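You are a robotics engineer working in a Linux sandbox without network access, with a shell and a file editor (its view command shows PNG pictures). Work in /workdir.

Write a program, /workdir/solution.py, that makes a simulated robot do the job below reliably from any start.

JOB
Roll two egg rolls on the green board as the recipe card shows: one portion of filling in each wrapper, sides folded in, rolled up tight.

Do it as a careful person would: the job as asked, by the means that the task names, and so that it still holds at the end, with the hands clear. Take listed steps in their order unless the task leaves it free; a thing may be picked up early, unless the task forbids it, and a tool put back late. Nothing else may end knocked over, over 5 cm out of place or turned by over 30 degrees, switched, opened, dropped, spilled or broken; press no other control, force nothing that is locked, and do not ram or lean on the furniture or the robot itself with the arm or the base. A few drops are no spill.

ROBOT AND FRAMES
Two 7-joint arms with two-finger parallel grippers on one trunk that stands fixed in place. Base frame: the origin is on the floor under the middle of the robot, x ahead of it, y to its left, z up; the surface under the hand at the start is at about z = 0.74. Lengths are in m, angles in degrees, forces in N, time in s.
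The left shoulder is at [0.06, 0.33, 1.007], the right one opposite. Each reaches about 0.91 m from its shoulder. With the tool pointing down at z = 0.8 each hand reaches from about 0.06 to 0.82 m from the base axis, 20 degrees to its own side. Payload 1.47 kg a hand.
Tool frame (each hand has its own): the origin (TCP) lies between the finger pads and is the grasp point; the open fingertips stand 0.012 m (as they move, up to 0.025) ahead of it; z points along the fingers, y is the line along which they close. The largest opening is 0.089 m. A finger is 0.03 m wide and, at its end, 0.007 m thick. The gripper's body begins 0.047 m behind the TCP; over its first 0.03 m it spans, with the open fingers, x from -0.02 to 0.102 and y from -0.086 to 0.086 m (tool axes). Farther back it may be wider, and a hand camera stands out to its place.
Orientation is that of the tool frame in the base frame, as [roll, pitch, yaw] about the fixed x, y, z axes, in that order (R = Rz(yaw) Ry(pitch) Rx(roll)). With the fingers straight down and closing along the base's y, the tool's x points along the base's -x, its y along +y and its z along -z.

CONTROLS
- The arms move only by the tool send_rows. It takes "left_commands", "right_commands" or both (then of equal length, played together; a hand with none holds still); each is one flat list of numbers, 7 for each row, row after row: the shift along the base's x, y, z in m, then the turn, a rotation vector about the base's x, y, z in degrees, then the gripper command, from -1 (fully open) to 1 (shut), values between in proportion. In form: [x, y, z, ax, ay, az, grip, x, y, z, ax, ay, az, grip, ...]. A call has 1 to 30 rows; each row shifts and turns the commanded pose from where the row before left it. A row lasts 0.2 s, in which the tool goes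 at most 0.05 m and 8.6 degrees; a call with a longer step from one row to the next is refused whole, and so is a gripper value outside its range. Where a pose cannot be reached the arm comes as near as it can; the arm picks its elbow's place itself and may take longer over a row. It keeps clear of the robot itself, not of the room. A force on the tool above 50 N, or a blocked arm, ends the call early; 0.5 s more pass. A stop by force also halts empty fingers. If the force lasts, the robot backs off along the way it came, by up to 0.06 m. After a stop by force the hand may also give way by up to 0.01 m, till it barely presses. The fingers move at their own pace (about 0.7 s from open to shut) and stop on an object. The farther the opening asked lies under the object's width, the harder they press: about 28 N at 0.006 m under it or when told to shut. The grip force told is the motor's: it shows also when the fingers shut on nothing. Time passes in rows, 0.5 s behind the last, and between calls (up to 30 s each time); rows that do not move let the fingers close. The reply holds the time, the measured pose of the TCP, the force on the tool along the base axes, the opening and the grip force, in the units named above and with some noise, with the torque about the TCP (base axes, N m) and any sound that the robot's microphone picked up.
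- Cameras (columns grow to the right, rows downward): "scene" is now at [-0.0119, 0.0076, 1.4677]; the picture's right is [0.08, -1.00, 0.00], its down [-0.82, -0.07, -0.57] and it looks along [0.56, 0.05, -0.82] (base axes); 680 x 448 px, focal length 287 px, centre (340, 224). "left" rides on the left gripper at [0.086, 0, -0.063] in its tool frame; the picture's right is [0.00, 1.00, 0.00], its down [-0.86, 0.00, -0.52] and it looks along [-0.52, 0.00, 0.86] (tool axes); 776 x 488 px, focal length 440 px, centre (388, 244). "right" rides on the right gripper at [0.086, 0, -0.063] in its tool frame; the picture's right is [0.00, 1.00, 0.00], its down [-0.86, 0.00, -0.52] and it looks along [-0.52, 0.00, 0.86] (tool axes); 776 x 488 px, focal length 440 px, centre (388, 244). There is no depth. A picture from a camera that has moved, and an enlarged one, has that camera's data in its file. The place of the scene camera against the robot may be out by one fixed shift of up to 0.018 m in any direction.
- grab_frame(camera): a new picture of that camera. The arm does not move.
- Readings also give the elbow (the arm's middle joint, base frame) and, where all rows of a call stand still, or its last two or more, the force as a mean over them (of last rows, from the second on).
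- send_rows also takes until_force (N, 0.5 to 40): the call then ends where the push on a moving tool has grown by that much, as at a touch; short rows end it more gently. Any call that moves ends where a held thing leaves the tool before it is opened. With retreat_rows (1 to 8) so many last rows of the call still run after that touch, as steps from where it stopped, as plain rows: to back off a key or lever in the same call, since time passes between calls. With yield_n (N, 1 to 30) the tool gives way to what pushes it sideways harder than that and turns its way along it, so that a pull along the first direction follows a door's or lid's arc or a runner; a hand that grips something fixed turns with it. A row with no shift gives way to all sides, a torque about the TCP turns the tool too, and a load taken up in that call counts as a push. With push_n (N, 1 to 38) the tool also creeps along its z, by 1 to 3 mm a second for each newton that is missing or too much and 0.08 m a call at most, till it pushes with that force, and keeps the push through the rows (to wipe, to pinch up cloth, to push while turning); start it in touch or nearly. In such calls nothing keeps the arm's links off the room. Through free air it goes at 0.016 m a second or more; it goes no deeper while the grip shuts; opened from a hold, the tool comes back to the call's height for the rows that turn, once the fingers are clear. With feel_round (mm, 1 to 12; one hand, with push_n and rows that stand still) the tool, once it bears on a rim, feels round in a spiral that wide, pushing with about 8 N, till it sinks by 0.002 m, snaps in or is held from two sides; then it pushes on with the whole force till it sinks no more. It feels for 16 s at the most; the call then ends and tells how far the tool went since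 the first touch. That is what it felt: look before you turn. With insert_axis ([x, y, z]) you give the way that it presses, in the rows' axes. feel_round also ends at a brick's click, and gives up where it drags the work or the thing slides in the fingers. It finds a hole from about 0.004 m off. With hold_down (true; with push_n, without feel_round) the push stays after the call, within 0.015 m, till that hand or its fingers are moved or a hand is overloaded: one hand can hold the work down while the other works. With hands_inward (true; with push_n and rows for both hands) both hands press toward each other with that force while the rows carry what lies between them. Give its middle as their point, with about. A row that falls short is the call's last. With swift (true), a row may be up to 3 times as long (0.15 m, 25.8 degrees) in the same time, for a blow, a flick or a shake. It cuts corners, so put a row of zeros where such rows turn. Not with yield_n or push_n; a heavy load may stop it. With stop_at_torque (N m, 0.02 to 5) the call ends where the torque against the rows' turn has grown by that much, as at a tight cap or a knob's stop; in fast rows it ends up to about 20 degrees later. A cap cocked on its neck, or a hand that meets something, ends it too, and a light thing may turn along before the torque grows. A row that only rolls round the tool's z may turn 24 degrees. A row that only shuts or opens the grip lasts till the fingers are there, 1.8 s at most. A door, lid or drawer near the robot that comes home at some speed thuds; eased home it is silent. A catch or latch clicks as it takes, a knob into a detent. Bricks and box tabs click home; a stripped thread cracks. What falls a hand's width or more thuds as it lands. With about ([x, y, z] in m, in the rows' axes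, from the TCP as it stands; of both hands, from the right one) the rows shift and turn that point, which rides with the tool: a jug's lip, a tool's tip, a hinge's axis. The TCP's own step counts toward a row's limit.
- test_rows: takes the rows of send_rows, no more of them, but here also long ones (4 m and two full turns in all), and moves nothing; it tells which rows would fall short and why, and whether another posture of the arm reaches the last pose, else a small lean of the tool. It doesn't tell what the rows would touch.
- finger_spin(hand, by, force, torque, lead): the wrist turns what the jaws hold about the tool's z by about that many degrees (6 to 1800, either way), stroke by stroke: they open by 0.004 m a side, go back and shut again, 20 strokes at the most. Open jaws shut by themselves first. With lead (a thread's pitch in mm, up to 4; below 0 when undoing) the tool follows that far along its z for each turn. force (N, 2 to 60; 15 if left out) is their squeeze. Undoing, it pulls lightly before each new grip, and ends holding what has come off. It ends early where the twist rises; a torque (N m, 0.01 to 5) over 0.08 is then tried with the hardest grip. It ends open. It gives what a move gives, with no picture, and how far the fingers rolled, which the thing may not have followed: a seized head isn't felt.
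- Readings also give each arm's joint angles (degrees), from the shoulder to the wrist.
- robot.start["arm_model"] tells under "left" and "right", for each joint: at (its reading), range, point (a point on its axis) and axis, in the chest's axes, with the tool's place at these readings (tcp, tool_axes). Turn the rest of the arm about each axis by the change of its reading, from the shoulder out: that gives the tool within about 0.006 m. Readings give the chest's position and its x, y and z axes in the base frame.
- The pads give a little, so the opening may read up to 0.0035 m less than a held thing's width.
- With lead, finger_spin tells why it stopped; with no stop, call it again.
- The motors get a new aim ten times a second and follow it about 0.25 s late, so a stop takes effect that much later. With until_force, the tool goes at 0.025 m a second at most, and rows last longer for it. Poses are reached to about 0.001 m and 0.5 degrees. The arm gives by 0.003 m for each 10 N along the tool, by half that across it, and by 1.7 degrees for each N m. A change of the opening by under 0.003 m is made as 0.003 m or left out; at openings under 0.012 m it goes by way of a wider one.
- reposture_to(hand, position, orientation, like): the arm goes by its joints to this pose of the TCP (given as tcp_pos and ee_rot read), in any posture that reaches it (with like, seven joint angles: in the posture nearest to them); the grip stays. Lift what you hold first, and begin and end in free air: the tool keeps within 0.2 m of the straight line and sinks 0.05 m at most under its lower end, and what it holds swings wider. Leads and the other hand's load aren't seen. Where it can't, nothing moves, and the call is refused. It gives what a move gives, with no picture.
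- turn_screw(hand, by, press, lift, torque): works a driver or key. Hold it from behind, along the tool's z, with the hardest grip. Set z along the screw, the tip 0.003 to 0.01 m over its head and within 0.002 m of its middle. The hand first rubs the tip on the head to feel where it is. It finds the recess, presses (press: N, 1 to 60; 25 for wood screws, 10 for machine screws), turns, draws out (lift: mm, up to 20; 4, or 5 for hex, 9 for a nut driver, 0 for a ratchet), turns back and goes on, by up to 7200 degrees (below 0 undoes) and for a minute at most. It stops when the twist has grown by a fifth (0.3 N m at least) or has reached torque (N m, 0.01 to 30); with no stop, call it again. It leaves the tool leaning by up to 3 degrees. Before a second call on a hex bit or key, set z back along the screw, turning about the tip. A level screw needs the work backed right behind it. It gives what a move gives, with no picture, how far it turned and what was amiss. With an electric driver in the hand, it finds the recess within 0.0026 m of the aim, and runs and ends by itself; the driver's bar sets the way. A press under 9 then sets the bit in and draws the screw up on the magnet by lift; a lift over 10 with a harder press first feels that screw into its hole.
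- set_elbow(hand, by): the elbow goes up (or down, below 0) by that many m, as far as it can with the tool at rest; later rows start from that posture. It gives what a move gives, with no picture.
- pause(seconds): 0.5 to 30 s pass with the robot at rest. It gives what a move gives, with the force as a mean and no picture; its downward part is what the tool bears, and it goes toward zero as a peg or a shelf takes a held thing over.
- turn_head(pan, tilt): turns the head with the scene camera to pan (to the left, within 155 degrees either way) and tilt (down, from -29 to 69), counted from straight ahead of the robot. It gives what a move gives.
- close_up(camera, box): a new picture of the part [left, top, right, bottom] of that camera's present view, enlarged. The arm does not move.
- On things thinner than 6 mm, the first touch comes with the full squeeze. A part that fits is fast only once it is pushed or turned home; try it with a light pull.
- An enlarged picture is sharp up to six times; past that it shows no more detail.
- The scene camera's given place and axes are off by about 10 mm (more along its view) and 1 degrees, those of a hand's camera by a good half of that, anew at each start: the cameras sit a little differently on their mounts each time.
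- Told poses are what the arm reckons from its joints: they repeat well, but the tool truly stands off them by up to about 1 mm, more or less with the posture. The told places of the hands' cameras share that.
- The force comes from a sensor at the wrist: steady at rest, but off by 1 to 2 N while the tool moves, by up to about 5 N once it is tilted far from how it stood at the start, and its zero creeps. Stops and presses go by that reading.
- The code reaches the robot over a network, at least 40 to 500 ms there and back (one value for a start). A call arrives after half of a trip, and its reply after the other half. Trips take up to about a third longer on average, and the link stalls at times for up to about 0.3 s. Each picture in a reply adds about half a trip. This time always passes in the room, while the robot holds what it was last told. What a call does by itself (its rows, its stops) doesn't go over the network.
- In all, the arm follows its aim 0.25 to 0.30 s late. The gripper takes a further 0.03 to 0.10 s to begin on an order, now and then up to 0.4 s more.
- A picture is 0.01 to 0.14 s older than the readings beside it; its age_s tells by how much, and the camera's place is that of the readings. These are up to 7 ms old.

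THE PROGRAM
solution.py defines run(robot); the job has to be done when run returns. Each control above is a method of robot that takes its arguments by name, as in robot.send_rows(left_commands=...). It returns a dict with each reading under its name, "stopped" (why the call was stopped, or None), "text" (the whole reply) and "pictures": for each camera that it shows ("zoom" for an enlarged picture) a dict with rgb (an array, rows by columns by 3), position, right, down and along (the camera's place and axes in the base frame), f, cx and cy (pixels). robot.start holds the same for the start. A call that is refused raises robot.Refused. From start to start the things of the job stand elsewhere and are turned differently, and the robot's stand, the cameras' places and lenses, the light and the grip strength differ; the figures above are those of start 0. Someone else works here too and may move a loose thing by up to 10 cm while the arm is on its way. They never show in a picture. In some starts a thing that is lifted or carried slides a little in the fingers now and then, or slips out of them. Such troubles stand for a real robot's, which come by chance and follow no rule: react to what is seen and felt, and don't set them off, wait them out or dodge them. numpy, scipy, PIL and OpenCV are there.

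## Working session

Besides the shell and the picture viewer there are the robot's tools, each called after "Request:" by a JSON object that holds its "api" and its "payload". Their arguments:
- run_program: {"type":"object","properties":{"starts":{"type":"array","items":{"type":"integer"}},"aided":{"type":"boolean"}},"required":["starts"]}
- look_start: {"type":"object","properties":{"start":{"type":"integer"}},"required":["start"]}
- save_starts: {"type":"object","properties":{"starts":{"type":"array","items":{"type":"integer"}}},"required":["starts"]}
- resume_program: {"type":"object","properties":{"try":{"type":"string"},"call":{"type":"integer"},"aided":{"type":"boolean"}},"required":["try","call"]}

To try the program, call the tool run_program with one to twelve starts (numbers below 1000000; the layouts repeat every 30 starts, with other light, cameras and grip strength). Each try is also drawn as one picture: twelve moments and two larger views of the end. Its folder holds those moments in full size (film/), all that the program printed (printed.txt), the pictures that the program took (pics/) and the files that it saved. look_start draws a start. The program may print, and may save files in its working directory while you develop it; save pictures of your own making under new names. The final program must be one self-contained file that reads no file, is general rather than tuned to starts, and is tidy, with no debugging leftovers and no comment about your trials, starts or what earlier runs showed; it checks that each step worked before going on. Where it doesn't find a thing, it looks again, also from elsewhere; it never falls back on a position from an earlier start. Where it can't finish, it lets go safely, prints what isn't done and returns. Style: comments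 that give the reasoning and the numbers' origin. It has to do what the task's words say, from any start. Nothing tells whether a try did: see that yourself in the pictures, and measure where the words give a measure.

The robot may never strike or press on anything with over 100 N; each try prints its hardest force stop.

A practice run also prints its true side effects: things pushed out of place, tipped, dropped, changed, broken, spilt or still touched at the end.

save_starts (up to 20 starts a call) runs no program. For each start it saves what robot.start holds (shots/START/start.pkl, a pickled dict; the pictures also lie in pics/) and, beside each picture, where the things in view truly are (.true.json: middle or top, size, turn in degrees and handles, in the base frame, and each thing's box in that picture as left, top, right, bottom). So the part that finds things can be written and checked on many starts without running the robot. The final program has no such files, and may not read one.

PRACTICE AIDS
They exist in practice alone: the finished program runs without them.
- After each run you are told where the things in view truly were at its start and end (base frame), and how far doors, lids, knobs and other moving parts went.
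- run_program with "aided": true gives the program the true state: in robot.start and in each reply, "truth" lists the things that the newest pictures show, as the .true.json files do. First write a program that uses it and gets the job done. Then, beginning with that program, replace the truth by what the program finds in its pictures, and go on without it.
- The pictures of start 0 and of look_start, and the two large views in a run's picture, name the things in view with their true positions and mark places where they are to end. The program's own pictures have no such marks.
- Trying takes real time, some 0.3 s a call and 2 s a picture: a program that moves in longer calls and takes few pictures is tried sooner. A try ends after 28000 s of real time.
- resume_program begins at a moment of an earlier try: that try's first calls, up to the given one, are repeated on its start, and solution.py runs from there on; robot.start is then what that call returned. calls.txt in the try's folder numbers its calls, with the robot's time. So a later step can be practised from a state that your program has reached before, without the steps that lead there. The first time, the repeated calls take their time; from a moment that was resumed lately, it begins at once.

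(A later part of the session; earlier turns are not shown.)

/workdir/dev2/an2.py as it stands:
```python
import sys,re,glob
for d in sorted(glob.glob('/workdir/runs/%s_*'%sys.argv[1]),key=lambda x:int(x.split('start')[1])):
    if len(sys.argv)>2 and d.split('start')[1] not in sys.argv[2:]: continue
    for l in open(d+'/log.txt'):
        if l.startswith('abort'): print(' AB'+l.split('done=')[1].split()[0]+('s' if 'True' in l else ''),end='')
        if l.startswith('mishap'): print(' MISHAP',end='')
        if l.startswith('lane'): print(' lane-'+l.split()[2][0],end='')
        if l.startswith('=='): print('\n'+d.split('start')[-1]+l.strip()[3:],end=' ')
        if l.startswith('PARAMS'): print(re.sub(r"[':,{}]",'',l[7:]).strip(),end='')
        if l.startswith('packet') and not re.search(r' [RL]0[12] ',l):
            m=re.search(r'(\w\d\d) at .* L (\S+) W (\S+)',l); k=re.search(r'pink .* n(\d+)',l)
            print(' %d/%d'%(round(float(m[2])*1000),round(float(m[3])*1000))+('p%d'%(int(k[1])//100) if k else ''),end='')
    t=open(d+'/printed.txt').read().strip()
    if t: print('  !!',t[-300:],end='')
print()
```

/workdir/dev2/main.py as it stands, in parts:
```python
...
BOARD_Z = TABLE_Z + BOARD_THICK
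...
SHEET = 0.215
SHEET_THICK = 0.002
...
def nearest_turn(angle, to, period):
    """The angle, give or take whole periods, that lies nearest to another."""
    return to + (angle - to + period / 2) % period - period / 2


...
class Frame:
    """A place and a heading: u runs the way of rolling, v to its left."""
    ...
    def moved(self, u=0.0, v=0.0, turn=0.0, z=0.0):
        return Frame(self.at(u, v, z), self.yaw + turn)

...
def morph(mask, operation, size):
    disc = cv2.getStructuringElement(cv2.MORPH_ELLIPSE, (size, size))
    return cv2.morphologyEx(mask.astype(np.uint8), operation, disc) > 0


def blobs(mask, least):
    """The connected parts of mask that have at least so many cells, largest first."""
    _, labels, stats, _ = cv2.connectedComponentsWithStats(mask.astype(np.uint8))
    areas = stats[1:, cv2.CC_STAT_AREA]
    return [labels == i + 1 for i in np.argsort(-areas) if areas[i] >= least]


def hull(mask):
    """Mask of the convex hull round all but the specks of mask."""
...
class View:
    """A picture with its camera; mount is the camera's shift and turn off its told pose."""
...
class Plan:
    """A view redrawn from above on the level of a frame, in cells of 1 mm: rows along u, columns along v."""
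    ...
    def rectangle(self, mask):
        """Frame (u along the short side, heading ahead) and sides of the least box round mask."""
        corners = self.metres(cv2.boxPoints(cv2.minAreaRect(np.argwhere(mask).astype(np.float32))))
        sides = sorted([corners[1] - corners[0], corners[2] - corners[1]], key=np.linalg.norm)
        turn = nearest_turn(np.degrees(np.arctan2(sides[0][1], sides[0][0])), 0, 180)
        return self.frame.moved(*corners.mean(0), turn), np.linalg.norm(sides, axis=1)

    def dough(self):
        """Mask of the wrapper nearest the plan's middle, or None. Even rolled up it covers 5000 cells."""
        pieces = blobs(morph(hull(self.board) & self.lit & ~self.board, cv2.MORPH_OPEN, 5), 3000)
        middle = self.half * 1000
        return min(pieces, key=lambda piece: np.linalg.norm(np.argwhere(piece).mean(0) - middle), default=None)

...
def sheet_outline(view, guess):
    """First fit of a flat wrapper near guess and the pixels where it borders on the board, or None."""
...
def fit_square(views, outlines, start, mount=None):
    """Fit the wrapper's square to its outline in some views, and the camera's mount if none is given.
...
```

Request:
{"api": "run_program", "payload": {"starts": [180,181,182,183,184,185,186,188,189,190,191,192], "aided": true}}

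```text
start 180: the program ran to its end; ended at 544 s after 278 calls; force stops 0; side effects: none; picture: runs/085_start180/film.png
truly, at the start (base frame, m): square wrapper middle [0.513, 0.282, 0.753], its own corners [[0.416, 0.399, 0.753], [0.396, 0.185, 0.753], [0.61, 0.165, 0.753], [0.63, 0.379, 0.753]], 100% lying open; square wrapper middle [0.489, 0.033, 0.753], its own corners [[0.392, 0.15, 0.753], [0.372, -0.064, 0.753], [0.586, -0.084, 0.753], [0.606, 0.13, 0.753]], 100% lying open; pork filling portion middle [0.545, -0.25, 0.756], turned -67.0 degrees; pork filling portion middle [0.609, -0.223, 0.756], turned -67.0 degrees; green rolling board middle [0.501, 0.157, 0.746], turned -95.0 degrees; square filling dish middle [0.577, -0.236, 0.746], turned -67.0 degrees; mini egg roll middle [0.44, -0.51, 0.757], turned 0.0 degrees; mini egg roll middle [0.56, -0.51, 0.757], turned 0.0 degrees; recipe card middle [0.799, 0.079, 0.873], turned -89.0 degrees; mini egg roll middle [0.44, -0.562, 0.757], turned 0.0 degrees; mini egg roll middle [0.56, -0.562, 0.757], turned 0.0 degrees; small baking sheet middle [0.5, -0.588, 0.745], turned -90.0 degrees; mini egg roll middle [0.44, -0.614, 0.757], turned 0.0 degrees
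truly, at the end (base frame, m): square wrapper middle [0.556, 0.244, 0.77], its own corners [[0.563, 0.279, 0.78], [0.581, 0.223, 0.768], [0.573, 0.252, 0.755], [0.572, 0.254, 0.756]], 13% lying open; square wrapper middle [0.559, -0.022, 0.77], its own corners [[0.588, 0.01, 0.77], [0.573, -0.058, 0.776], [0.575, -0.019, 0.755], [0.573, -0.017, 0.755]], 13% lying open; mini egg roll middle [0.44, -0.51, 0.757], turned 0.0 degrees; mini egg roll middle [0.44, -0.562, 0.757], turned 0.0 degrees; mini egg roll middle [0.44, -0.614, 0.757], turned 0.0 degrees; mini egg roll middle [0.44, -0.666, 0.757], turned 0.0 degrees; small baking sheet middle [0.5, -0.588, 0.745], turned -90.0 degrees; mini egg roll middle [0.56, -0.51, 0.757], turned 0.0 degrees; mini egg roll middle [0.56, -0.562, 0.757], turned 0.0 degrees; rack leg middle [0.43, -0.8, 0.783], turned -90.0 degrees; mini egg roll middle [0.56, -0.614, 0.757], turned 0.0 degrees; mini egg roll middle [0.56, -0.666, 0.757], turned 0.0 degrees; rack leg middle [0.43, -0.84, 0.783], turned -90.0 degrees

start 181: the program ran to its end; ended at 536 s after 249 calls; force stops 0; side effects: none; picture: runs/085_start181/film.png
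truly, at the start (base frame, m): square wrapper middle [0.609, 0.299, 0.753], its own corners [[0.51, 0.414, 0.753], [0.494, 0.2, 0.753], [0.709, 0.184, 0.753], [0.724, 0.399, 0.753]], 100% lying open; square wrapper middle [0.591, 0.05, 0.753], its own corners [[0.492, 0.165, 0.753], [0.476, -0.05, 0.753], [0.691, -0.065, 0.753], [0.706, 0.149, 0.753]], 100% lying open; pork filling portion middle [0.604, -0.251, 0.756], turned -98.0 degrees; pork filling portion middle [0.673, -0.26, 0.756], turned -98.0 degrees; mini egg roll middle [0.54, -0.614, 0.757], turned 0.0 degrees; mini egg roll middle [0.54, -0.562, 0.757], turned 0.0 degrees; mini egg roll middle [0.54, -0.666, 0.757], turned 0.0 degrees; mini egg roll middle [0.54, -0.51, 0.757], turned 0.0 degrees; rack leg middle [0.53, -0.8, 0.783], turned -90.0 degrees; small baking sheet middle [0.6, -0.588, 0.745], turned -90.0 degrees; rack leg middle [0.53, -0.84, 0.783], turned -90.0 degrees; green rolling board middle [0.6, 0.175, 0.746], turned -94.0 degrees; mini egg roll middle [0.66, -0.614, 0.757], turned 0.0 degrees; leg block middle [0.53, -0.86, 0.75], turned -90.0 degrees; mini egg roll middle [0.66, -0.562, 0.757], turned 0.0 degrees; mini egg roll middle [0.66, -0.666, 0.757], turned 0.0 degrees
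truly, at the end (base frame, m): square wrapper middle [0.655, 0.323, 0.77], its own corners [[0.661, 0.361, 0.769], [0.69, 0.286, 0.773], [0.669, 0.334, 0.755], [0.67, 0.334, 0.756]], 13% lying open; square wrapper middle [0.664, -0.004, 0.771], its own corners [[0.69, 0.041, 0.779], [0.666, -0.041, 0.76], [0.681, -0.003, 0.755], [0.681, -0.001, 0.755]], 12% lying open; mini egg roll middle [0.54, -0.51, 0.757], turned 0.0 degrees; mini egg roll middle [0.54, -0.562, 0.757], turned 0.0 degrees; mini egg roll middle [0.54, -0.614, 0.757], turned 0.0 degrees; mini egg roll middle [0.54, -0.666, 0.757], turned 0.0 degrees; small baking sheet middle [0.6, -0.588, 0.745], turned -90.0 degrees; rack leg middle [0.53, -0.8, 0.783], turned -90.0 degrees

start 182: the program ran to its end; ended at 959 s after 458 calls; force stops 0; side effects: none; picture: runs/085_start182/film.png
truly, at the start (base frame, m): square wrapper middle [0.566, 0.341, 0.753], its own corners [[0.456, 0.447, 0.753], [0.46, 0.232, 0.753], [0.675, 0.236, 0.753], [0.671, 0.451, 0.753]], 100% lying open; square wrapper middle [0.57, 0.091, 0.753], its own corners [[0.461, 0.197, 0.753], [0.465, -0.018, 0.753], [0.68, -0.014, 0.753], [0.676, 0.201, 0.753]], 100% lying open; pork filling portion middle [0.496, -0.154, 0.756], turned -91.0 degrees; pork filling portion middle [0.566, -0.156, 0.756], turned -91.0 degrees; square filling dish middle [0.531, -0.155, 0.746], turned -91.0 degrees; green rolling board middle [0.568, 0.216, 0.746], turned -89.0 degrees; mini egg roll middle [0.49, -0.41, 0.757], turned 0.0 degrees; mini egg roll middle [0.61, -0.41, 0.757], turned 0.0 degrees; mini egg roll middle [0.49, -0.462, 0.757], turned 0.0 degrees
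truly, at the end (base frame, m): square wrapper middle [0.51, 0.265, 0.752], its own corners [[0.422, 0.224, 0.794], [0.449, 0.191, 0.792], [0.585, 0.333, 0.755], [0.591, 0.329, 0.756]], 51% lying open; square wrapper middle [0.651, 0.049, 0.771], its own corners [[0.672, 0.084, 0.773], [0.668, -0.019, 0.753], [0.647, 0.051, 0.753], [0.644, 0.076, 0.754]], 15% lying open; pork filling portion middle [0.446, 0.213, 0.754], turned -53.0 degrees; mini egg roll middle [0.49, -0.514, 0.757], turned 0.0 degrees; mini egg roll middle [0.49, -0.566, 0.757], turned 0.0 degrees; mini egg roll middle [0.49, -0.462, 0.757], turned 0.0 degrees; rack leg middle [0.48, -0.7, 0.783], turned -90.0 degrees; mini egg roll middle [0.49, -0.41, 0.757], turned 0.0 degrees; rack leg middle [0.48, -0.74, 0.783], turned -90.0 degrees; small baking sheet middle [0.55, -0.488, 0.745], turned -90.0 degrees; leg block middle [0.48, -0.76, 0.75], turned -90.0 degrees; mini egg roll middle [0.61, -0.514, 0.757], turned 0.0 degrees; mini egg roll middle [0.61, -0.566, 0.757], turned 0.0 degrees; mini egg roll middle [0.61, -0.462, 0.757], turned 0.0 degrees; mini egg roll middle [0.61, -0.41, 0.757], turned 0.0 degrees
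Not done: the left roll: the roll would not close

start 183: the program ran to its end; ended at 468 s after 235 calls; force stops 0; side effects: none; picture: runs/085_start183/film.png
truly, at the start (base frame, m): square wrapper middle [0.618, 0.304, 0.753], its own corners [[0.522, 0.422, 0.753], [0.5, 0.208, 0.753], [0.714, 0.186, 0.753], [0.735, 0.4, 0.753]], 100% lying open; square wrapper middle [0.593, 0.055, 0.753], its own corners [[0.497, 0.173, 0.753], [0.475, -0.041, 0.753], [0.689, -0.062, 0.753], [0.711, 0.152, 0.753]], 100% lying open; pork filling portion middle [0.544, -0.242, 0.756], turned -59.0 degrees; pork filling portion middle [0.604, -0.207, 0.756], turned -59.0 degrees; green rolling board middle [0.605, 0.18, 0.746], turned -96.0 degrees; square filling dish middle [0.574, -0.225, 0.746], turned -59.0 degrees; mini egg roll middle [0.54, -0.46, 0.757], turned 0.0 degrees; mini egg roll middle [0.54, -0.512, 0.757], turned 0.0 degrees
truly, at the end (base frame, m): square wrapper middle [0.668, 0.3, 0.77], its own corners [[0.671, 0.352, 0.778], [0.698, 0.254, 0.776], [0.685, 0.308, 0.755], [0.684, 0.309, 0.756]], 13% lying open; square wrapper middle [0.669, -0.006, 0.771], its own corners [[0.694, 0.02, 0.77], [0.676, -0.076, 0.755], [0.677, -0.003, 0.755], [0.675, 0.002, 0.755]], 14% lying open; mini egg roll middle [0.54, -0.512, 0.757], turned 0.0 degrees; mini egg roll middle [0.54, -0.564, 0.757], turned 0.0 degrees; mini egg roll middle [0.54, -0.46, 0.757], turned 0.0 degrees; mini egg roll middle [0.54, -0.616, 0.757], turned 0.0 degrees; rack leg middle [0.53, -0.75, 0.783], turned -90.0 degrees; small baking sheet middle [0.6, -0.538, 0.745], turned -90.0 degrees

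start 184: the program ran to its end; ended at 498 s after 256 calls; force stops 0; side effects: none; picture: runs/085_start184/film.png
truly, at the start (base frame, m): square wrapper middle [0.59, 0.209, 0.753], its own corners [[0.49, 0.323, 0.753], [0.476, 0.108, 0.753], [0.69, 0.094, 0.753], [0.705, 0.309, 0.753]], 100% lying open; square wrapper middle [0.574, -0.041, 0.753], its own corners [[0.474, 0.074, 0.753], [0.459, -0.141, 0.753], [0.674, -0.155, 0.753], [0.688, 0.059, 0.753]], 100% lying open; pork filling portion middle [0.585, -0.306, 0.756], turned -74.0 degrees; pork filling portion middle [0.652, -0.286, 0.756], turned -74.0 degrees; square filling dish middle [0.619, -0.296, 0.746], turned -74.0 degrees; mini egg roll middle [0.54, -0.56, 0.757], turned 0.0 degrees; mini egg roll middle [0.66, -0.56, 0.757], turned 0.0 degrees; mini egg roll middle [0.54, -0.612, 0.757], turned 0.0 degrees; mini egg roll middle [0.66, -0.612, 0.757], turned 0.0 degrees; green rolling board middle [0.582, 0.084, 0.746], turned -94.0 degrees; small baking sheet middle [0.6, -0.638, 0.745], turned -90.0 degrees; mini egg roll middle [0.54, -0.664, 0.757], turned 0.0 degrees; mini egg roll middle [0.66, -0.664, 0.757], turned 0.0 degrees
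truly, at the end (base frame, m): square wrapper middle [0.66, 0.203, 0.771], its own corners [[0.671, 0.244, 0.768], [0.682, 0.17, 0.764], [0.676, 0.205, 0.755], [0.673, 0.207, 0.755]], 12% lying open; square wrapper middle [0.647, -0.057, 0.77], its own corners [[0.67, -0.016, 0.771], [0.667, -0.1, 0.769], [0.661, -0.055, 0.755], [0.662, -0.054, 0.757]], 13% lying open; mini egg roll middle [0.54, -0.56, 0.757], turned 0.0 degrees; mini egg roll middle [0.54, -0.612, 0.757], turned 0.0 degrees; mini egg roll middle [0.54, -0.664, 0.757], turned 0.0 degrees; mini egg roll middle [0.54, -0.716, 0.757], turned 0.0 degrees; small baking sheet middle [0.6, -0.638, 0.745], turned -90.0 degrees

start 185: the program ran to its end; ended at 51 s after 27 calls; force stops 0; side effects: none; picture: runs/085_start185/film.png
truly, at the start (base frame, m): square wrapper middle [0.566, 0.349, 0.753], its own corners [[0.462, 0.459, 0.753], [0.456, 0.244, 0.753], [0.671, 0.238, 0.753], [0.677, 0.453, 0.753]], 100% lying open; square wrapper middle [0.559, 0.099, 0.753], its own corners [[0.455, 0.209, 0.753], [0.448, -0.005, 0.753], [0.663, -0.012, 0.753], [0.67, 0.203, 0.753]], 100% lying open; pork filling portion middle [0.538, -0.166, 0.756], turned -112.0 degrees; pork filling portion middle [0.603, -0.191, 0.756], turned -112.0 degrees; square filling dish middle [0.57, -0.178, 0.746], turned -112.0 degrees; green rolling board middle [0.563, 0.224, 0.746], turned -92.0 degrees; mini egg roll middle [0.54, -0.46, 0.757], turned 0.0 degrees
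truly, at the end (base frame, m): square wrapper middle [0.566, 0.349, 0.753], its own corners [[0.462, 0.459, 0.753], [0.456, 0.244, 0.753], [0.671, 0.238, 0.753], [0.677, 0.453, 0.753]], 100% lying open; square wrapper middle [0.559, 0.099, 0.753], its own corners [[0.455, 0.209, 0.753], [0.448, -0.005, 0.753], [0.663, -0.012, 0.753], [0.67, 0.203, 0.753]], 100% lying open; pork filling portion middle [0.538, -0.166, 0.756], turned -112.0 degrees; pork filling portion middle [0.603, -0.191, 0.756], turned -112.0 degrees; mini egg roll middle [0.54, -0.512, 0.757], turned 0.0 degrees; mini egg roll middle [0.54, -0.564, 0.757], turned 0.0 degrees; mini egg roll middle [0.54, -0.46, 0.757], turned 0.0 degrees; mini egg roll middle [0.54, -0.616, 0.757], turned 0.0 degrees; small baking sheet middle [0.6, -0.538, 0.745], turned -90.0 degrees
Not done: the left camera does not make out a wrapper

start 186: the program ran to its end; ended at 513 s after 240 calls; force stops 0; side effects: none; picture: runs/085_start186/film.png
truly, at the start (base frame, m): square wrapper middle [0.513, 0.287, 0.753], its own corners [[0.407, 0.396, 0.753], [0.405, 0.181, 0.753], [0.62, 0.179, 0.753], [0.622, 0.394, 0.753]], 100% lying open; square wrapper middle [0.511, 0.037, 0.753], its own corners [[0.405, 0.146, 0.753], [0.403, -0.069, 0.753], [0.618, -0.071, 0.753], [0.62, 0.144, 0.753]], 100% lying open; pork filling portion middle [0.472, -0.218, 0.756], turned -96.0 degrees; pork filling portion middle [0.541, -0.226, 0.756], turned -96.0 degrees; square filling dish middle [0.506, -0.222, 0.746], turned -96.0 degrees; green rolling board middle [0.512, 0.162, 0.746], turned -91.0 degrees; mini egg roll middle [0.49, -0.46, 0.757], turned 0.0 degrees; mini egg roll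 middle [0.61, -0.46, 0.757], turned 0.0 degrees; mini egg roll middle [0.49, -0.512, 0.757], turned 0.0 degrees
truly, at the end (base frame, m): square wrapper middle [0.579, 0.234, 0.771], its own corners [[0.58, 0.291, 0.763], [0.609, 0.195, 0.768], [0.595, 0.234, 0.755], [0.594, 0.237, 0.755]], 13% lying open; square wrapper middle [0.58, -0.012, 0.771], its own corners [[0.6, 0.035, 0.775], [0.594, -0.036, 0.767], [0.598, -0.018, 0.755], [0.596, -0.014, 0.755]], 12% lying open; mini egg roll middle [0.49, -0.512, 0.757], turned 0.0 degrees; mini egg roll middle [0.49, -0.564, 0.757], turned 0.0 degrees; mini egg roll middle [0.49, -0.46, 0.757], turned 0.0 degrees; mini egg roll middle [0.49, -0.616, 0.757], turned 0.0 degrees; rack leg middle [0.48, -0.75, 0.783], turned -90.0 degrees; small baking sheet middle [0.55, -0.538, 0.745], turned -90.0 degrees; rack leg middle [0.48, -0.79, 0.783], turned -90.0 degrees; mini egg roll middle [0.61, -0.512, 0.757], turned 0.0 degrees; mini egg roll middle [0.61, -0.564, 0.757], turned 0.0 degrees; mini egg roll middle [0.61, -0.46, 0.757], turned 0.0 degrees; mini egg roll middle [0.61, -0.616, 0.757], turned 0.0 degrees; leg block middle [0.48, -0.81, 0.75], turned -90.0 degrees

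start 188: the program ran to its end; ended at 433 s after 225 calls; force stops 0; side effects: none; picture: runs/085_start188/film.png
truly, at the start (base frame, m): square wrapper middle [0.484, 0.233, 0.753], its own corners [[0.365, 0.327, 0.753], [0.389, 0.114, 0.753], [0.603, 0.138, 0.753], [0.578, 0.352, 0.753]], 100% lying open; square wrapper middle [0.512, -0.016, 0.753], its own corners [[0.393, 0.079, 0.753], [0.418, -0.135, 0.753], [0.632, -0.11, 0.753], [0.607, 0.104, 0.753]], 100% lying open; pork filling portion middle [0.384, -0.321, 0.756], turned -89.0 degrees; pork filling portion middle [0.454, -0.32, 0.756], turned -89.0 degrees; square filling dish middle [0.419, -0.321, 0.746], turned -89.0 degrees; green rolling board middle [0.498, 0.109, 0.746], turned -83.0 degrees; mini egg roll middle [0.56, -0.56, 0.757], turned 0.0 degrees; mini egg roll middle [0.44, -0.56, 0.757], turned 0.0 degrees; mini egg roll middle [0.56, -0.612, 0.757], turned 0.0 degrees; mini egg roll middle [0.44, -0.612, 0.757], turned 0.0 degrees; recipe card middle [0.782, 0.055, 0.873], turned -89.0 degrees; small baking sheet middle [0.5, -0.638, 0.745], turned -90.0 degrees; mini egg roll middle [0.56, -0.664, 0.757], turned 0.0 degrees; mini egg roll middle [0.44, -0.664, 0.757], turned 0.0 degrees
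truly, at the end (base frame, m): square wrapper middle [0.553, 0.223, 0.77], its own corners [[0.569, 0.264, 0.775], [0.573, 0.19, 0.766], [0.567, 0.225, 0.755], [0.564, 0.229, 0.755]], 13% lying open; square wrapper middle [0.599, -0.039, 0.77], its own corners [[0.617, 0.009, 0.775], [0.619, -0.065, 0.764], [0.613, -0.035, 0.755], [0.612, -0.033, 0.755]], 14% lying open; mini egg roll middle [0.44, -0.56, 0.757], turned 0.0 degrees; mini egg roll middle [0.44, -0.612, 0.757], turned 0.0 degrees; mini egg roll middle [0.44, -0.664, 0.757], turned 0.0 degrees; mini egg roll middle [0.44, -0.716, 0.757], turned 0.0 degrees; small baking sheet middle [0.5, -0.638, 0.745], turned -90.0 degrees; square filling dish middle [0.419, -0.321, 0.746], turned -89.0 degrees; mini egg roll middle [0.56, -0.56, 0.757], turned 0.0 degrees; mini egg roll middle [0.56, -0.612, 0.757], turned 0.0 degrees; mini egg roll middle [0.56, -0.664, 0.757], turned 0.0 degrees; rack leg middle [0.43, -0.85, 0.783], turned -90.0 degrees; mini egg roll middle [0.56, -0.716, 0.757], turned 0.0 degrees

start 189: the program ran to its end; ended at 516 s after 252 calls; force stops 0; side effects: none; picture: runs/085_start189/film.png
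truly, at the start (base frame, m): square wrapper middle [0.516, 0.345, 0.753], its own corners [[0.425, 0.467, 0.753], [0.394, 0.255, 0.753], [0.607, 0.223, 0.753], [0.638, 0.436, 0.753]], 100% lying open; square wrapper middle [0.48, 0.098, 0.753], its own corners [[0.389, 0.22, 0.753], [0.358, 0.007, 0.753], [0.57, -0.024, 0.753], [0.602, 0.189, 0.753]], 100% lying open; pork filling portion middle [0.513, -0.214, 0.756], turned -110.0 degrees; pork filling portion middle [0.579, -0.238, 0.756], turned -110.0 degrees; rack leg middle [0.43, -0.75, 0.783], turned -90.0 degrees; mini egg roll middle [0.44, -0.616, 0.757], turned 0.0 degrees; rack leg middle [0.43, -0.79, 0.783], turned -90.0 degrees; mini egg roll middle [0.44, -0.564, 0.757], turned 0.0 degrees; mini egg roll middle [0.56, -0.616, 0.757], turned 0.0 degrees; green rolling board middle [0.498, 0.222, 0.746], turned -98.0 degrees; mini egg roll middle [0.56, -0.564, 0.757], turned 0.0 degrees; mini egg roll middle [0.44, -0.512, 0.757], turned 0.0 degrees; small baking sheet middle [0.5, -0.538, 0.745], turned -90.0 degrees; leg block middle [0.43, -0.81, 0.75], turned -90.0 degrees; mini egg roll middle [0.56, -0.512, 0.757], turned 0.0 degrees; mini egg roll middle [0.44, -0.46, 0.757], turned 0.0 degrees
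truly, at the end (base frame, m): square wrapper middle [0.567, 0.247, 0.771], its own corners [[0.577, 0.291, 0.778], [0.591, 0.195, 0.764], [0.579, 0.25, 0.755], [0.576, 0.251, 0.755]], 13% lying open; square wrapper middle [0.567, 0.037, 0.772], its own corners [[0.593, 0.083, 0.765], [0.568, -0.02, 0.761], [0.569, 0.035, 0.753], [0.568, 0.038, 0.753]], 14% lying open; pork filling portion middle [0.57, 0.245, 0.774], turned -76.0 degrees; mini egg roll middle [0.44, -0.512, 0.757], turned 0.0 degrees; mini egg roll middle [0.44, -0.564, 0.757], turned 0.0 degrees; mini egg roll middle [0.44, -0.46, 0.757], turned 0.0 degrees; mini egg roll middle [0.44, -0.616, 0.757], turned 0.0 degrees; small baking sheet middle [0.5, -0.538, 0.745], turned -90.0 degrees; rack leg middle [0.43, -0.79, 0.783], turned -90.0 degrees; mini egg roll middle [0.56, -0.512, 0.757], turned 0.0 degrees; mini egg roll middle [0.56, -0.564, 0.757], turned 0.0 degrees; mini egg roll middle [0.56, -0.46, 0.757], turned 0.0 degrees; mini egg roll middle [0.56, -0.616, 0.757], turned 0.0 degrees; leg block middle [0.43, -0.81, 0.75], turned -90.0 degrees

start 190: the program ran to its end; ended at 602 s after 298 calls; force stops 0; side effects: none; picture: runs/085_start190/film.png
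truly, at the start (base frame, m): square wrapper middle [0.398, 0.272, 0.753], its own corners [[0.299, 0.388, 0.753], [0.283, 0.173, 0.753], [0.497, 0.156, 0.753], [0.514, 0.371, 0.753]], 100% lying open; square wrapper middle [0.379, 0.023, 0.753], its own corners [[0.28, 0.138, 0.753], [0.263, -0.076, 0.753], [0.477, -0.093, 0.753], [0.494, 0.122, 0.753]], 100% lying open; pork filling portion middle [0.452, -0.261, 0.756], turned -84.0 degrees; pork filling portion middle [0.522, -0.254, 0.756], turned -84.0 degrees; square filling dish middle [0.487, -0.257, 0.746], turned -84.0 degrees; green rolling board middle [0.388, 0.147, 0.746], turned -94.0 degrees; recipe card middle [0.693, 0.191, 0.873], turned -86.0 degrees; mini egg roll middle [0.46, -0.51, 0.757], turned 0.0 degrees; mini egg roll middle [0.34, -0.51, 0.757], turned 0.0 degrees
truly, at the end (base frame, m): square wrapper middle [0.455, 0.273, 0.771], its own corners [[0.457, 0.328, 0.765], [0.48, 0.239, 0.758], [0.454, 0.279, 0.754], [0.455, 0.279, 0.755]], 15% lying open; square wrapper middle [0.435, -0.038, 0.77], its own corners [[0.454, -0.016, 0.781], [0.444, -0.084, 0.777], [0.462, -0.044, 0.76], [0.461, -0.04, 0.759]], 12% lying open; mini egg roll middle [0.34, -0.51, 0.757], turned 0.0 degrees; mini egg roll middle [0.34, -0.562, 0.757], turned 0.0 degrees; mini egg roll middle [0.34, -0.614, 0.757], turned 0.0 degrees; mini egg roll middle [0.34, -0.666, 0.757], turned 0.0 degrees; small baking sheet middle [0.4, -0.588, 0.745], turned -90.0 degrees; mini egg roll middle [0.46, -0.51, 0.757], turned 0.0 degrees; mini egg roll middle [0.46, -0.562, 0.757], turned 0.0 degrees; mini egg roll middle [0.46, -0.614, 0.757], turned 0.0 degrees; mini egg roll middle [0.46, -0.666, 0.757],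 turned 0.0 degrees; leg block middle [0.33, -0.86, 0.75], turned -90.0 degrees; square filling dish middle [0.487, -0.257, 0.746], turned -84.0 degrees

start 191: the program ran to its end; ended at 724 s after 358 calls; force stops 0; side effects: none; picture: runs/085_start191/film.png
truly, at the start (base frame, m): square wrapper middle [0.516, 0.208, 0.753], its own corners [[0.398, 0.303, 0.753], [0.421, 0.089, 0.753], [0.634, 0.112, 0.753], [0.612, 0.326, 0.753]], 100% lying open; square wrapper middle [0.542, -0.041, 0.753], its own corners [[0.424, 0.055, 0.753], [0.447, -0.159, 0.753], [0.661, -0.137, 0.753], [0.638, 0.077, 0.753]], 100% lying open; pork filling portion middle [0.483, -0.33, 0.756], turned -68.0 degrees; pork filling portion middle [0.548, -0.304, 0.756], turned -68.0 degrees; square filling dish middle [0.516, -0.317, 0.746], turned -68.0 degrees; green rolling board middle [0.529, 0.083, 0.746], turned -84.0 degrees
truly, at the end (base frame, m): square wrapper middle [0.583, 0.209, 0.77], its own corners [[0.594, 0.243, 0.768], [0.619, 0.152, 0.773], [0.603, 0.207, 0.755], [0.602, 0.21, 0.755]], 13% lying open; square wrapper middle [0.622, -0.081, 0.773], its own corners [[0.634, -0.052, 0.774], [0.648, -0.146, 0.772], [0.639, -0.084, 0.755], [0.633, -0.06, 0.757]], 13% lying open; mini egg roll middle [0.49, -0.56, 0.757], turned 0.0 degrees; mini egg roll middle [0.49, -0.612, 0.757], turned 0.0 degrees; mini egg roll middle [0.49, -0.664, 0.757], turned 0.0 degrees; mini egg roll middle [0.49, -0.716, 0.757], turned 0.0 degrees; small baking sheet middle [0.55, -0.638, 0.745], turned -90.0 degrees; square filling dish middle [0.516, -0.317, 0.746], turned -68.0 degrees; mini egg roll middle [0.61, -0.56, 0.757], turned 0.0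 degrees; mini egg roll middle [0.61, -0.612, 0.757], turned 0.0 degrees; mini egg roll middle [0.61, -0.664, 0.757], turned 0.0 degrees

start 192: the program ran to its end; ended at 594 s after 278 calls; force stops 0; side effects: none; picture: runs/085_start192/film.png
truly, at the start (base frame, m): square wrapper middle [0.423, 0.153, 0.753], its own corners [[0.317, 0.261, 0.753], [0.315, 0.046, 0.753], [0.53, 0.044, 0.753], [0.532, 0.259, 0.753]], 100% lying open; square wrapper middle [0.421, -0.097, 0.753], its own corners [[0.314, 0.011, 0.753], [0.312, -0.204, 0.753], [0.527, -0.206, 0.753], [0.529, 0.009, 0.753]], 100% lying open; pork filling portion middle [0.373, -0.357, 0.756], turned -93.0 degrees; pork filling portion middle [0.443, -0.36, 0.756], turned -93.0 degrees; green rolling board middle [0.422, 0.028, 0.746], turned -91.0 degrees; recipe card middle [0.693, -0.072, 0.873], turned -89.0 degrees; square filling dish middle [0.408, -0.359, 0.746], turned -93.0 degrees; mini egg roll middle [0.46, -0.61, 0.757], turned 0.0 degrees; mini egg roll middle [0.34, -0.61, 0.757], turned 0.0 degrees; mini egg roll middle [0.46, -0.662, 0.757], turned 0.0 degrees; mini egg roll middle [0.34, -0.662, 0.757], turned 0.0 degrees; small baking sheet middle [0.4, -0.688, 0.745], turned -90.0 degrees; mini egg roll middle [0.46, -0.714, 0.757], turned 0.0 degrees; mini egg roll middle [0.34, -0.714, 0.757], turned 0.0 degrees; mini egg roll middle [0.46, -0.766, 0.757], turned 0.0 degrees
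truly, at the end (base frame, m): square wrapper middle [0.498, 0.128, 0.769], its own corners [[0.514, 0.161, 0.772], [0.523, 0.078, 0.77], [0.524, 0.124, 0.755], [0.519, 0.145, 0.76]], 12% lying open; square wrapper middle [0.494, -0.099, 0.771], its own corners [[0.515, -0.061, 0.774], [0.511, -0.136, 0.765], [0.507, -0.102, 0.755], [0.505, -0.079, 0.755]], 13% lying open; mini egg roll middle [0.34, -0.61, 0.757], turned 0.0 degrees; mini egg roll middle [0.34, -0.662, 0.757], turned 0.0 degrees; mini egg roll middle [0.34, -0.714, 0.757], turned 0.0 degrees; mini egg roll middle [0.46, -0.61, 0.757], turned 0.0 degrees; small baking sheet middle [0.4, -0.688, 0.745], turned -90.0 degrees; mini egg roll middle [0.46, -0.662, 0.757], turned 0.0 degrees; square filling dish middle [0.408, -0.359, 0.746], turned -93.0 degrees; mini egg roll middle [0.34, -0.766, 0.757], turned 0.0 degrees; mini egg roll middle [0.46, -0.714, 0.757], turned 0.0 degrees; mini egg roll middle [0.46, -0.766, 0.757], turned 0.0 degrees; rack leg middle [0.33, -0.9, 0.783], turned -90.0 degrees
```

```bash
cd /workdir/dev2; python3 an2.py 085; ls /workdir/runs/085_start185/pics; grep -v '^   \.' /workdir/runs/085_start182/log.txt | sed -n '/== L/,$p' | cut -c1-230 | head -40; python3 - <<'PY'
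import cv2,glob,numpy as np
fs=sorted(glob.glob('/workdir/runs/085_start185/pics/*.png')+glob.glob('/workdir/runs/085_start185/pics/*.jpg'))
t=[cv2.resize(cv2.imread(f),(388,244)) for f in fs[:8]]
cv2.imwrite('/tmp/m.png',np.vstack([np.hstack(t[i:i+4]) for i in range(0,8,4)]))
PY
```

```text
180R flip (-0.006 0.072) near 0.125 lane-l 164/113p7 102/121 55/124
180L flip (-0.006 0.065) near 0.1 lane-r AB10s 214/105p12 161/113 lane-r 162/113 101/118 53/120 53/124
181R flip (-0.006 0.065) near 0.125 lane-l 158/123 98/123 52/122
181L flip (-0.006 0.072) near 0.1 lane-l 165/116 lane-l 163/115p6 99/118 55/122 49/124
182R flip (-0.006 0.072) near 0.1 lane-l 150/124 92/133 AB8s 88/136 lane-l 88/136 AB4s 87/136 AB4s 86/136 AB12s 76/136 lane-l 84/136 AB4s 82/136 AB8s 75/137 lane-l 76/136 74/137 lane-l 75/136 AB4s 73/136 71/138
182L flip (-0.006 0.065) near 0.125 lane-l 117/160 lane-l 113/162 113/162 113/161 lane-l 109/164 109/163 107/169 lane-l 67/137 64/135 65/136 65/136 65/136 65/136 65/136 65/136 65/136 65/136 66/136 64/136 73/135 73/136flip (-0.006 0.065) near 0.125 lane-l 74/136 58/131  !! Not done: the left roll: the roll would not close
183R flip (-0.006 0.072) near 0.1 lane-l 147/123 91/131 55/134
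183L flip (-0.006 0.065) near 0.125 lane-l 164/123 97/123 53/131 51/134
184R flip (-0.006 0.065) near 0.1 lane-l AB10s 212/104p11 163/117 lane-l 164/117p6 99/118 56/124
184L flip (-0.006 0.072) near 0.125 lane-l 161/114 92/119 52/120 54/124  !! Not done: the left camera does not make out a wrapper
186R flip (-0.006 0.072) near 0.1 lane-l 157/122 lane-l 157/122 98/123 54/124
186L flip (-0.006 0.065) near 0.125 lane-r 157/122 93/121 52/126 51/125
188R flip (-0.006 0.072) near 0.125 lane-l 160/120 102/120 57/125
188L flip (-0.006 0.065) near 0.1 lane-r 156/118 94/119 53/120 54/126
189R flip (-0.006 0.065) near 0.1 lane-r 163/122 100/120 AB12s 53/133 55/125
189L flip (-0.006 0.072) near 0.125 lane-r 160/120 92/120 56/124 54/125
190R flip (-0.006 0.065) near 0.125 lane-l 162/118 lane-l 160/118 106/120 84/118 48/120 48/120 47/120 48/120
190L flip (-0.006 0.072) near 0.1 lane-r 160/122 lane-r 160/120 93/120 61/124 48/120
191R flip (-0.006 0.072) near 0.125 lane-l AB20s 210/104p14 AB10s 210/104p15 lane-l 209/104p13 154/126 103/130 82/136 lane-l 87/135 80/139 lane-l 82/136 AB4s 77/138 51/137
191L flip (-0.006 0.065) near 0.1 lane-r AB10s 212/106p11 159/123 lane-r 158/123 101/128 54/131 49/136
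192R flip (-0.006 0.065) near 0.1 lane-l 162/118 lane-l 161/117 102/119 52/126 53/122
192L flip (-0.006 0.072) near 0.125 lane-r AB10s 212/104p12 163/120 lane-r 163/120 102/119 54/120 53/122
000_left.json
000_left.png
000_right.json
000_right.png
000_scene.json
000_scene.png
005_scene.json
005_scene.png
007_left.json
007_left.png
010_left.json
010_left.png
012_left.json
012_left.png
015_scene.json
015_scene.png
017_left.json
017_left.png
020_left.json
020_left.png
022_left.json
022_left.png
025_scene.json
025_scene.png
027_left.json
027_left.png
030_left.json
030_left.png
032_left.json
032_left.png
035_scene.json
035_scene.png
== L
sheet #262 miss 0.0005 z 0.7520 err [-0.0008, 0.0]
placed #262 err [-0.0018, -0.0014] yawerr -1.1 tilt 0 off [0.0005, 0.0015] skew 0.0
pinch #267 w 0.0027 g 17.7
pinch #277 w 0.0032 g 17.4
packet #282 L01 at [-0.11, 0.127] yaw 0.8 L 0.217 W 0.106 tail -0.001 pink [0.019, 0.043] n864 | core [0.028, -0.001] skew -1 tilt 0 | far [0.214, -0.002] top 0.049 open 0.52 ears [[-0.016, 0.018, 0.049], [-0.014, -0.017, 0.049]]
PARAMS {'flip': (-0.006, 0.065), 'near': 0.125}
lane #293 left near [-0.134, 0.013] turn 30 strain 0.000
packet #303 L02 at [-0.069, 0.057] yaw 2.7 L 0.121 W 0.161 tail 0.043 | core [-0.018, -0.034] skew 36 tilt 22 | far [0.13, 0.074] top 0.053 open 0.52 ears [[-0.036, 0.006, 0.038], [-0.001, -0.023, 0.053]]
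packet #305 L03 at [-0.063, 0.06] yaw 2.7 L 0.117 W 0.160 tail 0.041 | core [-0.024, -0.037] skew 36 tilt 22 | far [0.124, 0.071] top 0.053 open 0.52 ears [[-0.036, 0.006, 0.038], [-0.001, -0.023, 0.053]]
lane #305 left near [-0.073, 0.018] turn 21 strain 0.000
packet #316 L04 at [-0.064, 0.062] yaw 2.6 L 0.113 W 0.162 tail 0.030 | core [-0.041, -0.048] skew 33 tilt 31 | far [0.107, 0.063] top 0.036 open 0.51 ears [[-0.03, 0.002, 0.034], [-0.008, -0.026, 0.036]]
packet #318 L05 at [-0.063, 0.064] yaw 2.6 L 0.113 W 0.162 tail 0.029 | core [-0.042, -0.05] skew 33 tilt 31 | far [0.106, 0.061] top 0.036 open 0.51 ears [[-0.03, 0.002, 0.034], [-0.008, -0.026, 0.036]]
free #320 left q [121.0, -29.0, -118.0, 162.0, -173.0, 78.0, 154.0] E [0.18, 0.44, 1.25]
stroke #322 tcp -0.019 z 0.0154 F 0.3 -0.1 0.0 contact -0.022 (-0.003) side -0.010
packet #325 L06 at [-0.062, 0.064] yaw 2.6 L 0.113 W 0.161 tail 0.029 | core [-0.043, -0.05] skew 33 tilt 31 | far [0.105, 0.061] top 0.036 open 0.51 ears [[-0.029, 0.002, 0.034], [-0.008, -0.026, 0.036]]
seam #325 seam=0.113
lane #325 left near [-0.073, 0.019] turn 21 strain 0.000
packet #336 L07 at [-0.064, 0.065] yaw 2.5 L 0.109 W 0.164 tail 0.021 | core [-0.051, -0.058] skew 34 tilt 30 | far [0.094, 0.056] top 0.039 open 0.51 ears [[-0.03, 0.007, 0.039], [-0.008, -0.026, 0.036]]
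packet #338 L08 at [-0.063, 0.068] yaw 2.5 L 0.109 W 0.163 tail 0.020 | core [-0.053, -0.061] skew 34 tilt 30 | far [0.092, 0.053] top 0.039 open 0.51 ears [[-0.03, 0.007, 0.039], [-0.008, -0.026, 0.036]]
free #340 left q [118.0, -31.0, -117.0, 161.0, -176.0, 77.0, 152.0] E [0.18, 0.46, 1.25]
stroke #342 tcp -0.019 z 0.0151 F 0.0 0.0 0.0 contact -0.019 (-0.000) side 0.000
packet #345 L09 at [-0.063, 0.064] yaw 2.5 L 0.107 W 0.169 tail 0.024 | core [-0.053, -0.057] skew 34 tilt 30 | far [0.093, 0.057] top 0.039 open 0.51 ears [[-0.03, 0.007, 0.039], [-0.008, -0.026, 0.036]]
seam #345 seam=0.107
lane #345 left near [-0.074, 0.022] turn 21 strain 0.000
packet #356 L10 at [-0.029, 0.081] yaw 4.9 L 0.067 W 0.137 tail -0.004 | core [-0.099, -0.076] skew 32 tilt 30 | far [0.052, 0.03] top 0.040 open 0.51 ears [[-0.027, 0.013, 0.04], [0.001, -0.022, 0.04]]
packet #358 L11 at [-0.024, 0.084] yaw 4.9 L 0.064 W 0.135 tail -0.004 | far [0.048, 0.027] top 0.040 open 0.51
free #360 left q [2.0, 16.0, 6.0, 152.0, -166.0, 69.0, 176.0] E [0.19, 0.32, 1.27]
stroke #362 tcp -0.019 z 0.0176 F -0.1 -0.1 0.2 contact -0.040 (-0.021) side -0.018
packet #365 L12 at [-0.024, 0.084] yaw 4.9 L 0.065 W 0.136 tail -0.004 | far [0.047, 0.026] top 0.041 open 0.51
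seam #365 seam=0.065
free #367 left q [-0.0, 16.0, 9.0, 152.0, -166.0, 69.0, 175.0] E [0.19, 0.32, 1.27]
stroke #369 tcp -0.019 z 0.0162 F 0.1 -0.2 0.1 contact -0.019 (-0.001) side 0.000
packet #372 L13 at [-0.024, 0.085] yaw 4.9 L 0.065 W 0.136 tail -0.004 | far [0.047, 0.026] top 0.042 open 0.51
seam #372 seam=0.065
free #374 left q [-1.0, 16.0, 9.0, 152.0, -166.0, 70.0, 174.0] E [0.19, 0.32, 1.27]
stroke #376 tcp -0.019 z 0.0156 F -0.2 0.0 0.1 contact -0.007 (0.012) side -0.001
packet #379 L14 at [-0.024, 0.084] yaw 4.9 L 0.065 W 0.136 tail -0.004 | far [0.047, 0.026] top 0.042 open 0.51
seam #379 seam=0.065
free #381 left q [-1.0, 16.0, 10.0, 152.0, -166.0, 69.0, 174.0] E [0.19, 0.32, 1.27]
```

View /tmp/m.png

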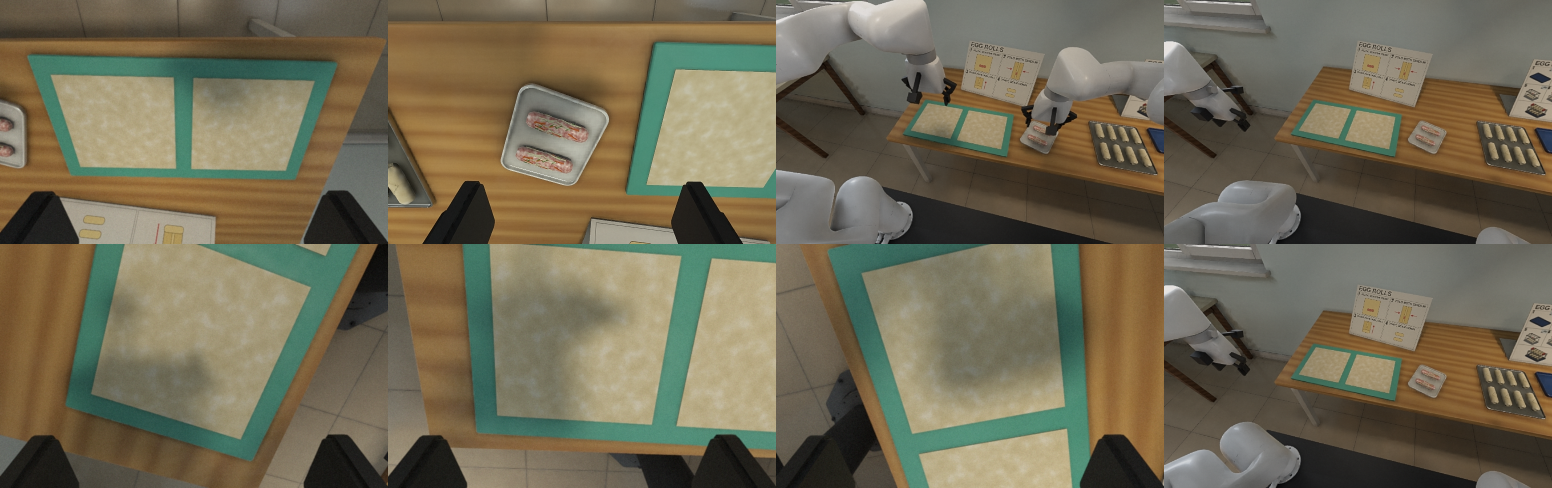

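```bash
cd /workdir/dev2 && cat > k4.py <<'EOF'
from main import *
import json,sys
def load(p):
    j=json.load(open(p+'.json')); j['rgb']=cv2.imread(p+'.png')[...,::-1]; return j
d='/workdir/runs/085_start185/pics/'
print(load(d+'005_scene').keys())
plan=Plan(View(load(d+'005_scene')), Frame([0.52, 0.05, BOARD_Z], 0), (0.42, 0.65))
green=blobs(plan.board,20000)[0]; board,size=plan.rectangle(green); print(board.origin,board.yaw,size)
fr=[plan.rectangle(p) for p in blobs(morph(hull(green) & ~green, cv2.MORPH_OPEN, 15), 30000)]
for f,s in fr: print(f.origin,f.yaw,s)
guess=max((f for f,s in fr),key=lambda f:f.origin[1]); guess=Frame(guess.origin,nearest_turn(guess.yaw,board.yaw,90))
t=[]
views=[View(load(d+n)) for n in ('007_left','010_left','012_left')]
for v in views:
    p=Plan(v,guess.moved(z=SHEET_THICK/2),(0.2,0.2)); s=p.dough(); print(s.sum()*1e-6/SHEET**2, p.rectangle(s)[0].origin)
    t.append(np.dstack([p.board*255,s*255,p.lit*100]).astype(np.uint8))
cv2.imwrite('/tmp/m.png',np.hstack(t))
found=[sheet_outline(v,guess) for v in views]; print([f is not None for f in found])
EOF
python3 k4.py
```

```text
dict_keys(['position', 'right', 'down', 'along', 'f', 'cx', 'cy', 'age_s', 'rgb'])
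[0.55900001 0.22100007 0.752     ] 0.0 [0.28400001 0.52600008]
[0.56450002 0.09950002 0.752     ] -90.0 [0.22300005 0.22499999]
[0.56400003 0.34900006 0.752     ] -90.0 [0.21800005 0.22400001]
1.1990048674959437 [0.56868317 0.34618968 0.753     ]
1.2224337479718768 [0.57109232 0.34939646 0.753     ]
1.2122444564629529 [0.56785707 0.35152515 0.753     ]
[False, False, False]
```

View /tmp/m.png

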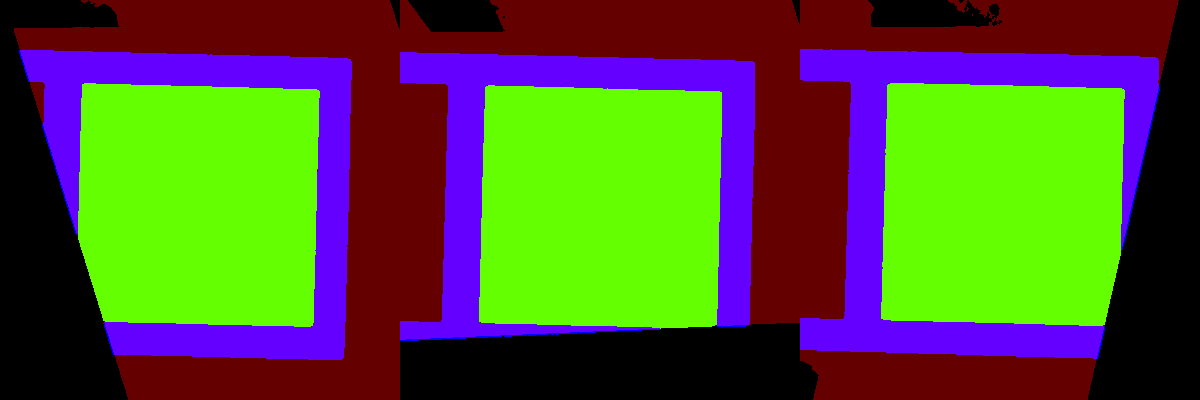

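```bash
cd /workdir/dev2 && cat >> k4.py <<'EOF'
import main,inspect
src=inspect.getsource(sheet_outline).replace('0.8 <','0.6 <').replace('< 1.15','< 1.5'); exec(src,main.__dict__)
found=[main.sheet_outline(v,guess) for v in views]
frame,mount,miss=fit_square(views,[p for _,p in found],found[1][0]); print(frame.origin,frame.yaw,mount.round(4),miss, views[0].focal)
for n in ('000_left','007_left','010_left'):
    v=View(load(d+n),mount); p=Plan(v,guess.moved(z=SHEET_THICK/2),(0.2,0.2)); s=p.dough(); print(v.eye, s.sum()*1e-6/SHEET**2, p.rectangle(s)[1])
EOF
python3 k4.py | tail -4; grep -h calibrated /workdir/runs/0{5,6,7,8}*_start*/log.txt | sed 's/.*mount //' | sort -u | python3 -c "
import sys,numpy as np
a=np.array([eval(l) for l in sys.stdin if l.startswith('[')]); print(len(a),a.mean(0).round(4),a.std(0).round(4),a.min(0),a.max(0))"; cat /workdir/runs/085_start185/pics/007_left.json
```

```text
[0.56732948 0.34876585 0.752     ] -1.4457247960641435 [ 0.0005 -0.0002  0.0295 -0.0015 -0.001  -0.0006] 0.0005463860106372856 440.3
[0.32268429 0.24518506 1.12408681] 1.0124607896160087 [0.21658233 0.21680723]
[0.57984679 0.29862804 1.02306855] 0.9832125473228772 [0.21543268 0.2156326 ]
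[0.61674043 0.34913166 1.02541353] 1.0035045970795025 [0.21573537 0.21592175]
126 [-0.0003 -0.0002  0.0026  0.0003 -0.0002  0.0001] [0.0027 0.003  0.0076 0.0041 0.0038 0.001 ] [-0.0103 -0.0064 -0.0201 -0.0093 -0.0122 -0.002 ] [0.0077 0.0088 0.0175 0.0113 0.0078 0.0031]
{"position": [0.5826, 0.291, 1.0514], "right": [-0.9547, -0.2976, -0.0068], "down": [-0.2874, 0.9155, 0.2815], "along": [-0.0776, 0.2707, -0.9595], "f": 440.3, "cx": 388.0, "cy": 244.0, "age_s": 0.042}
```

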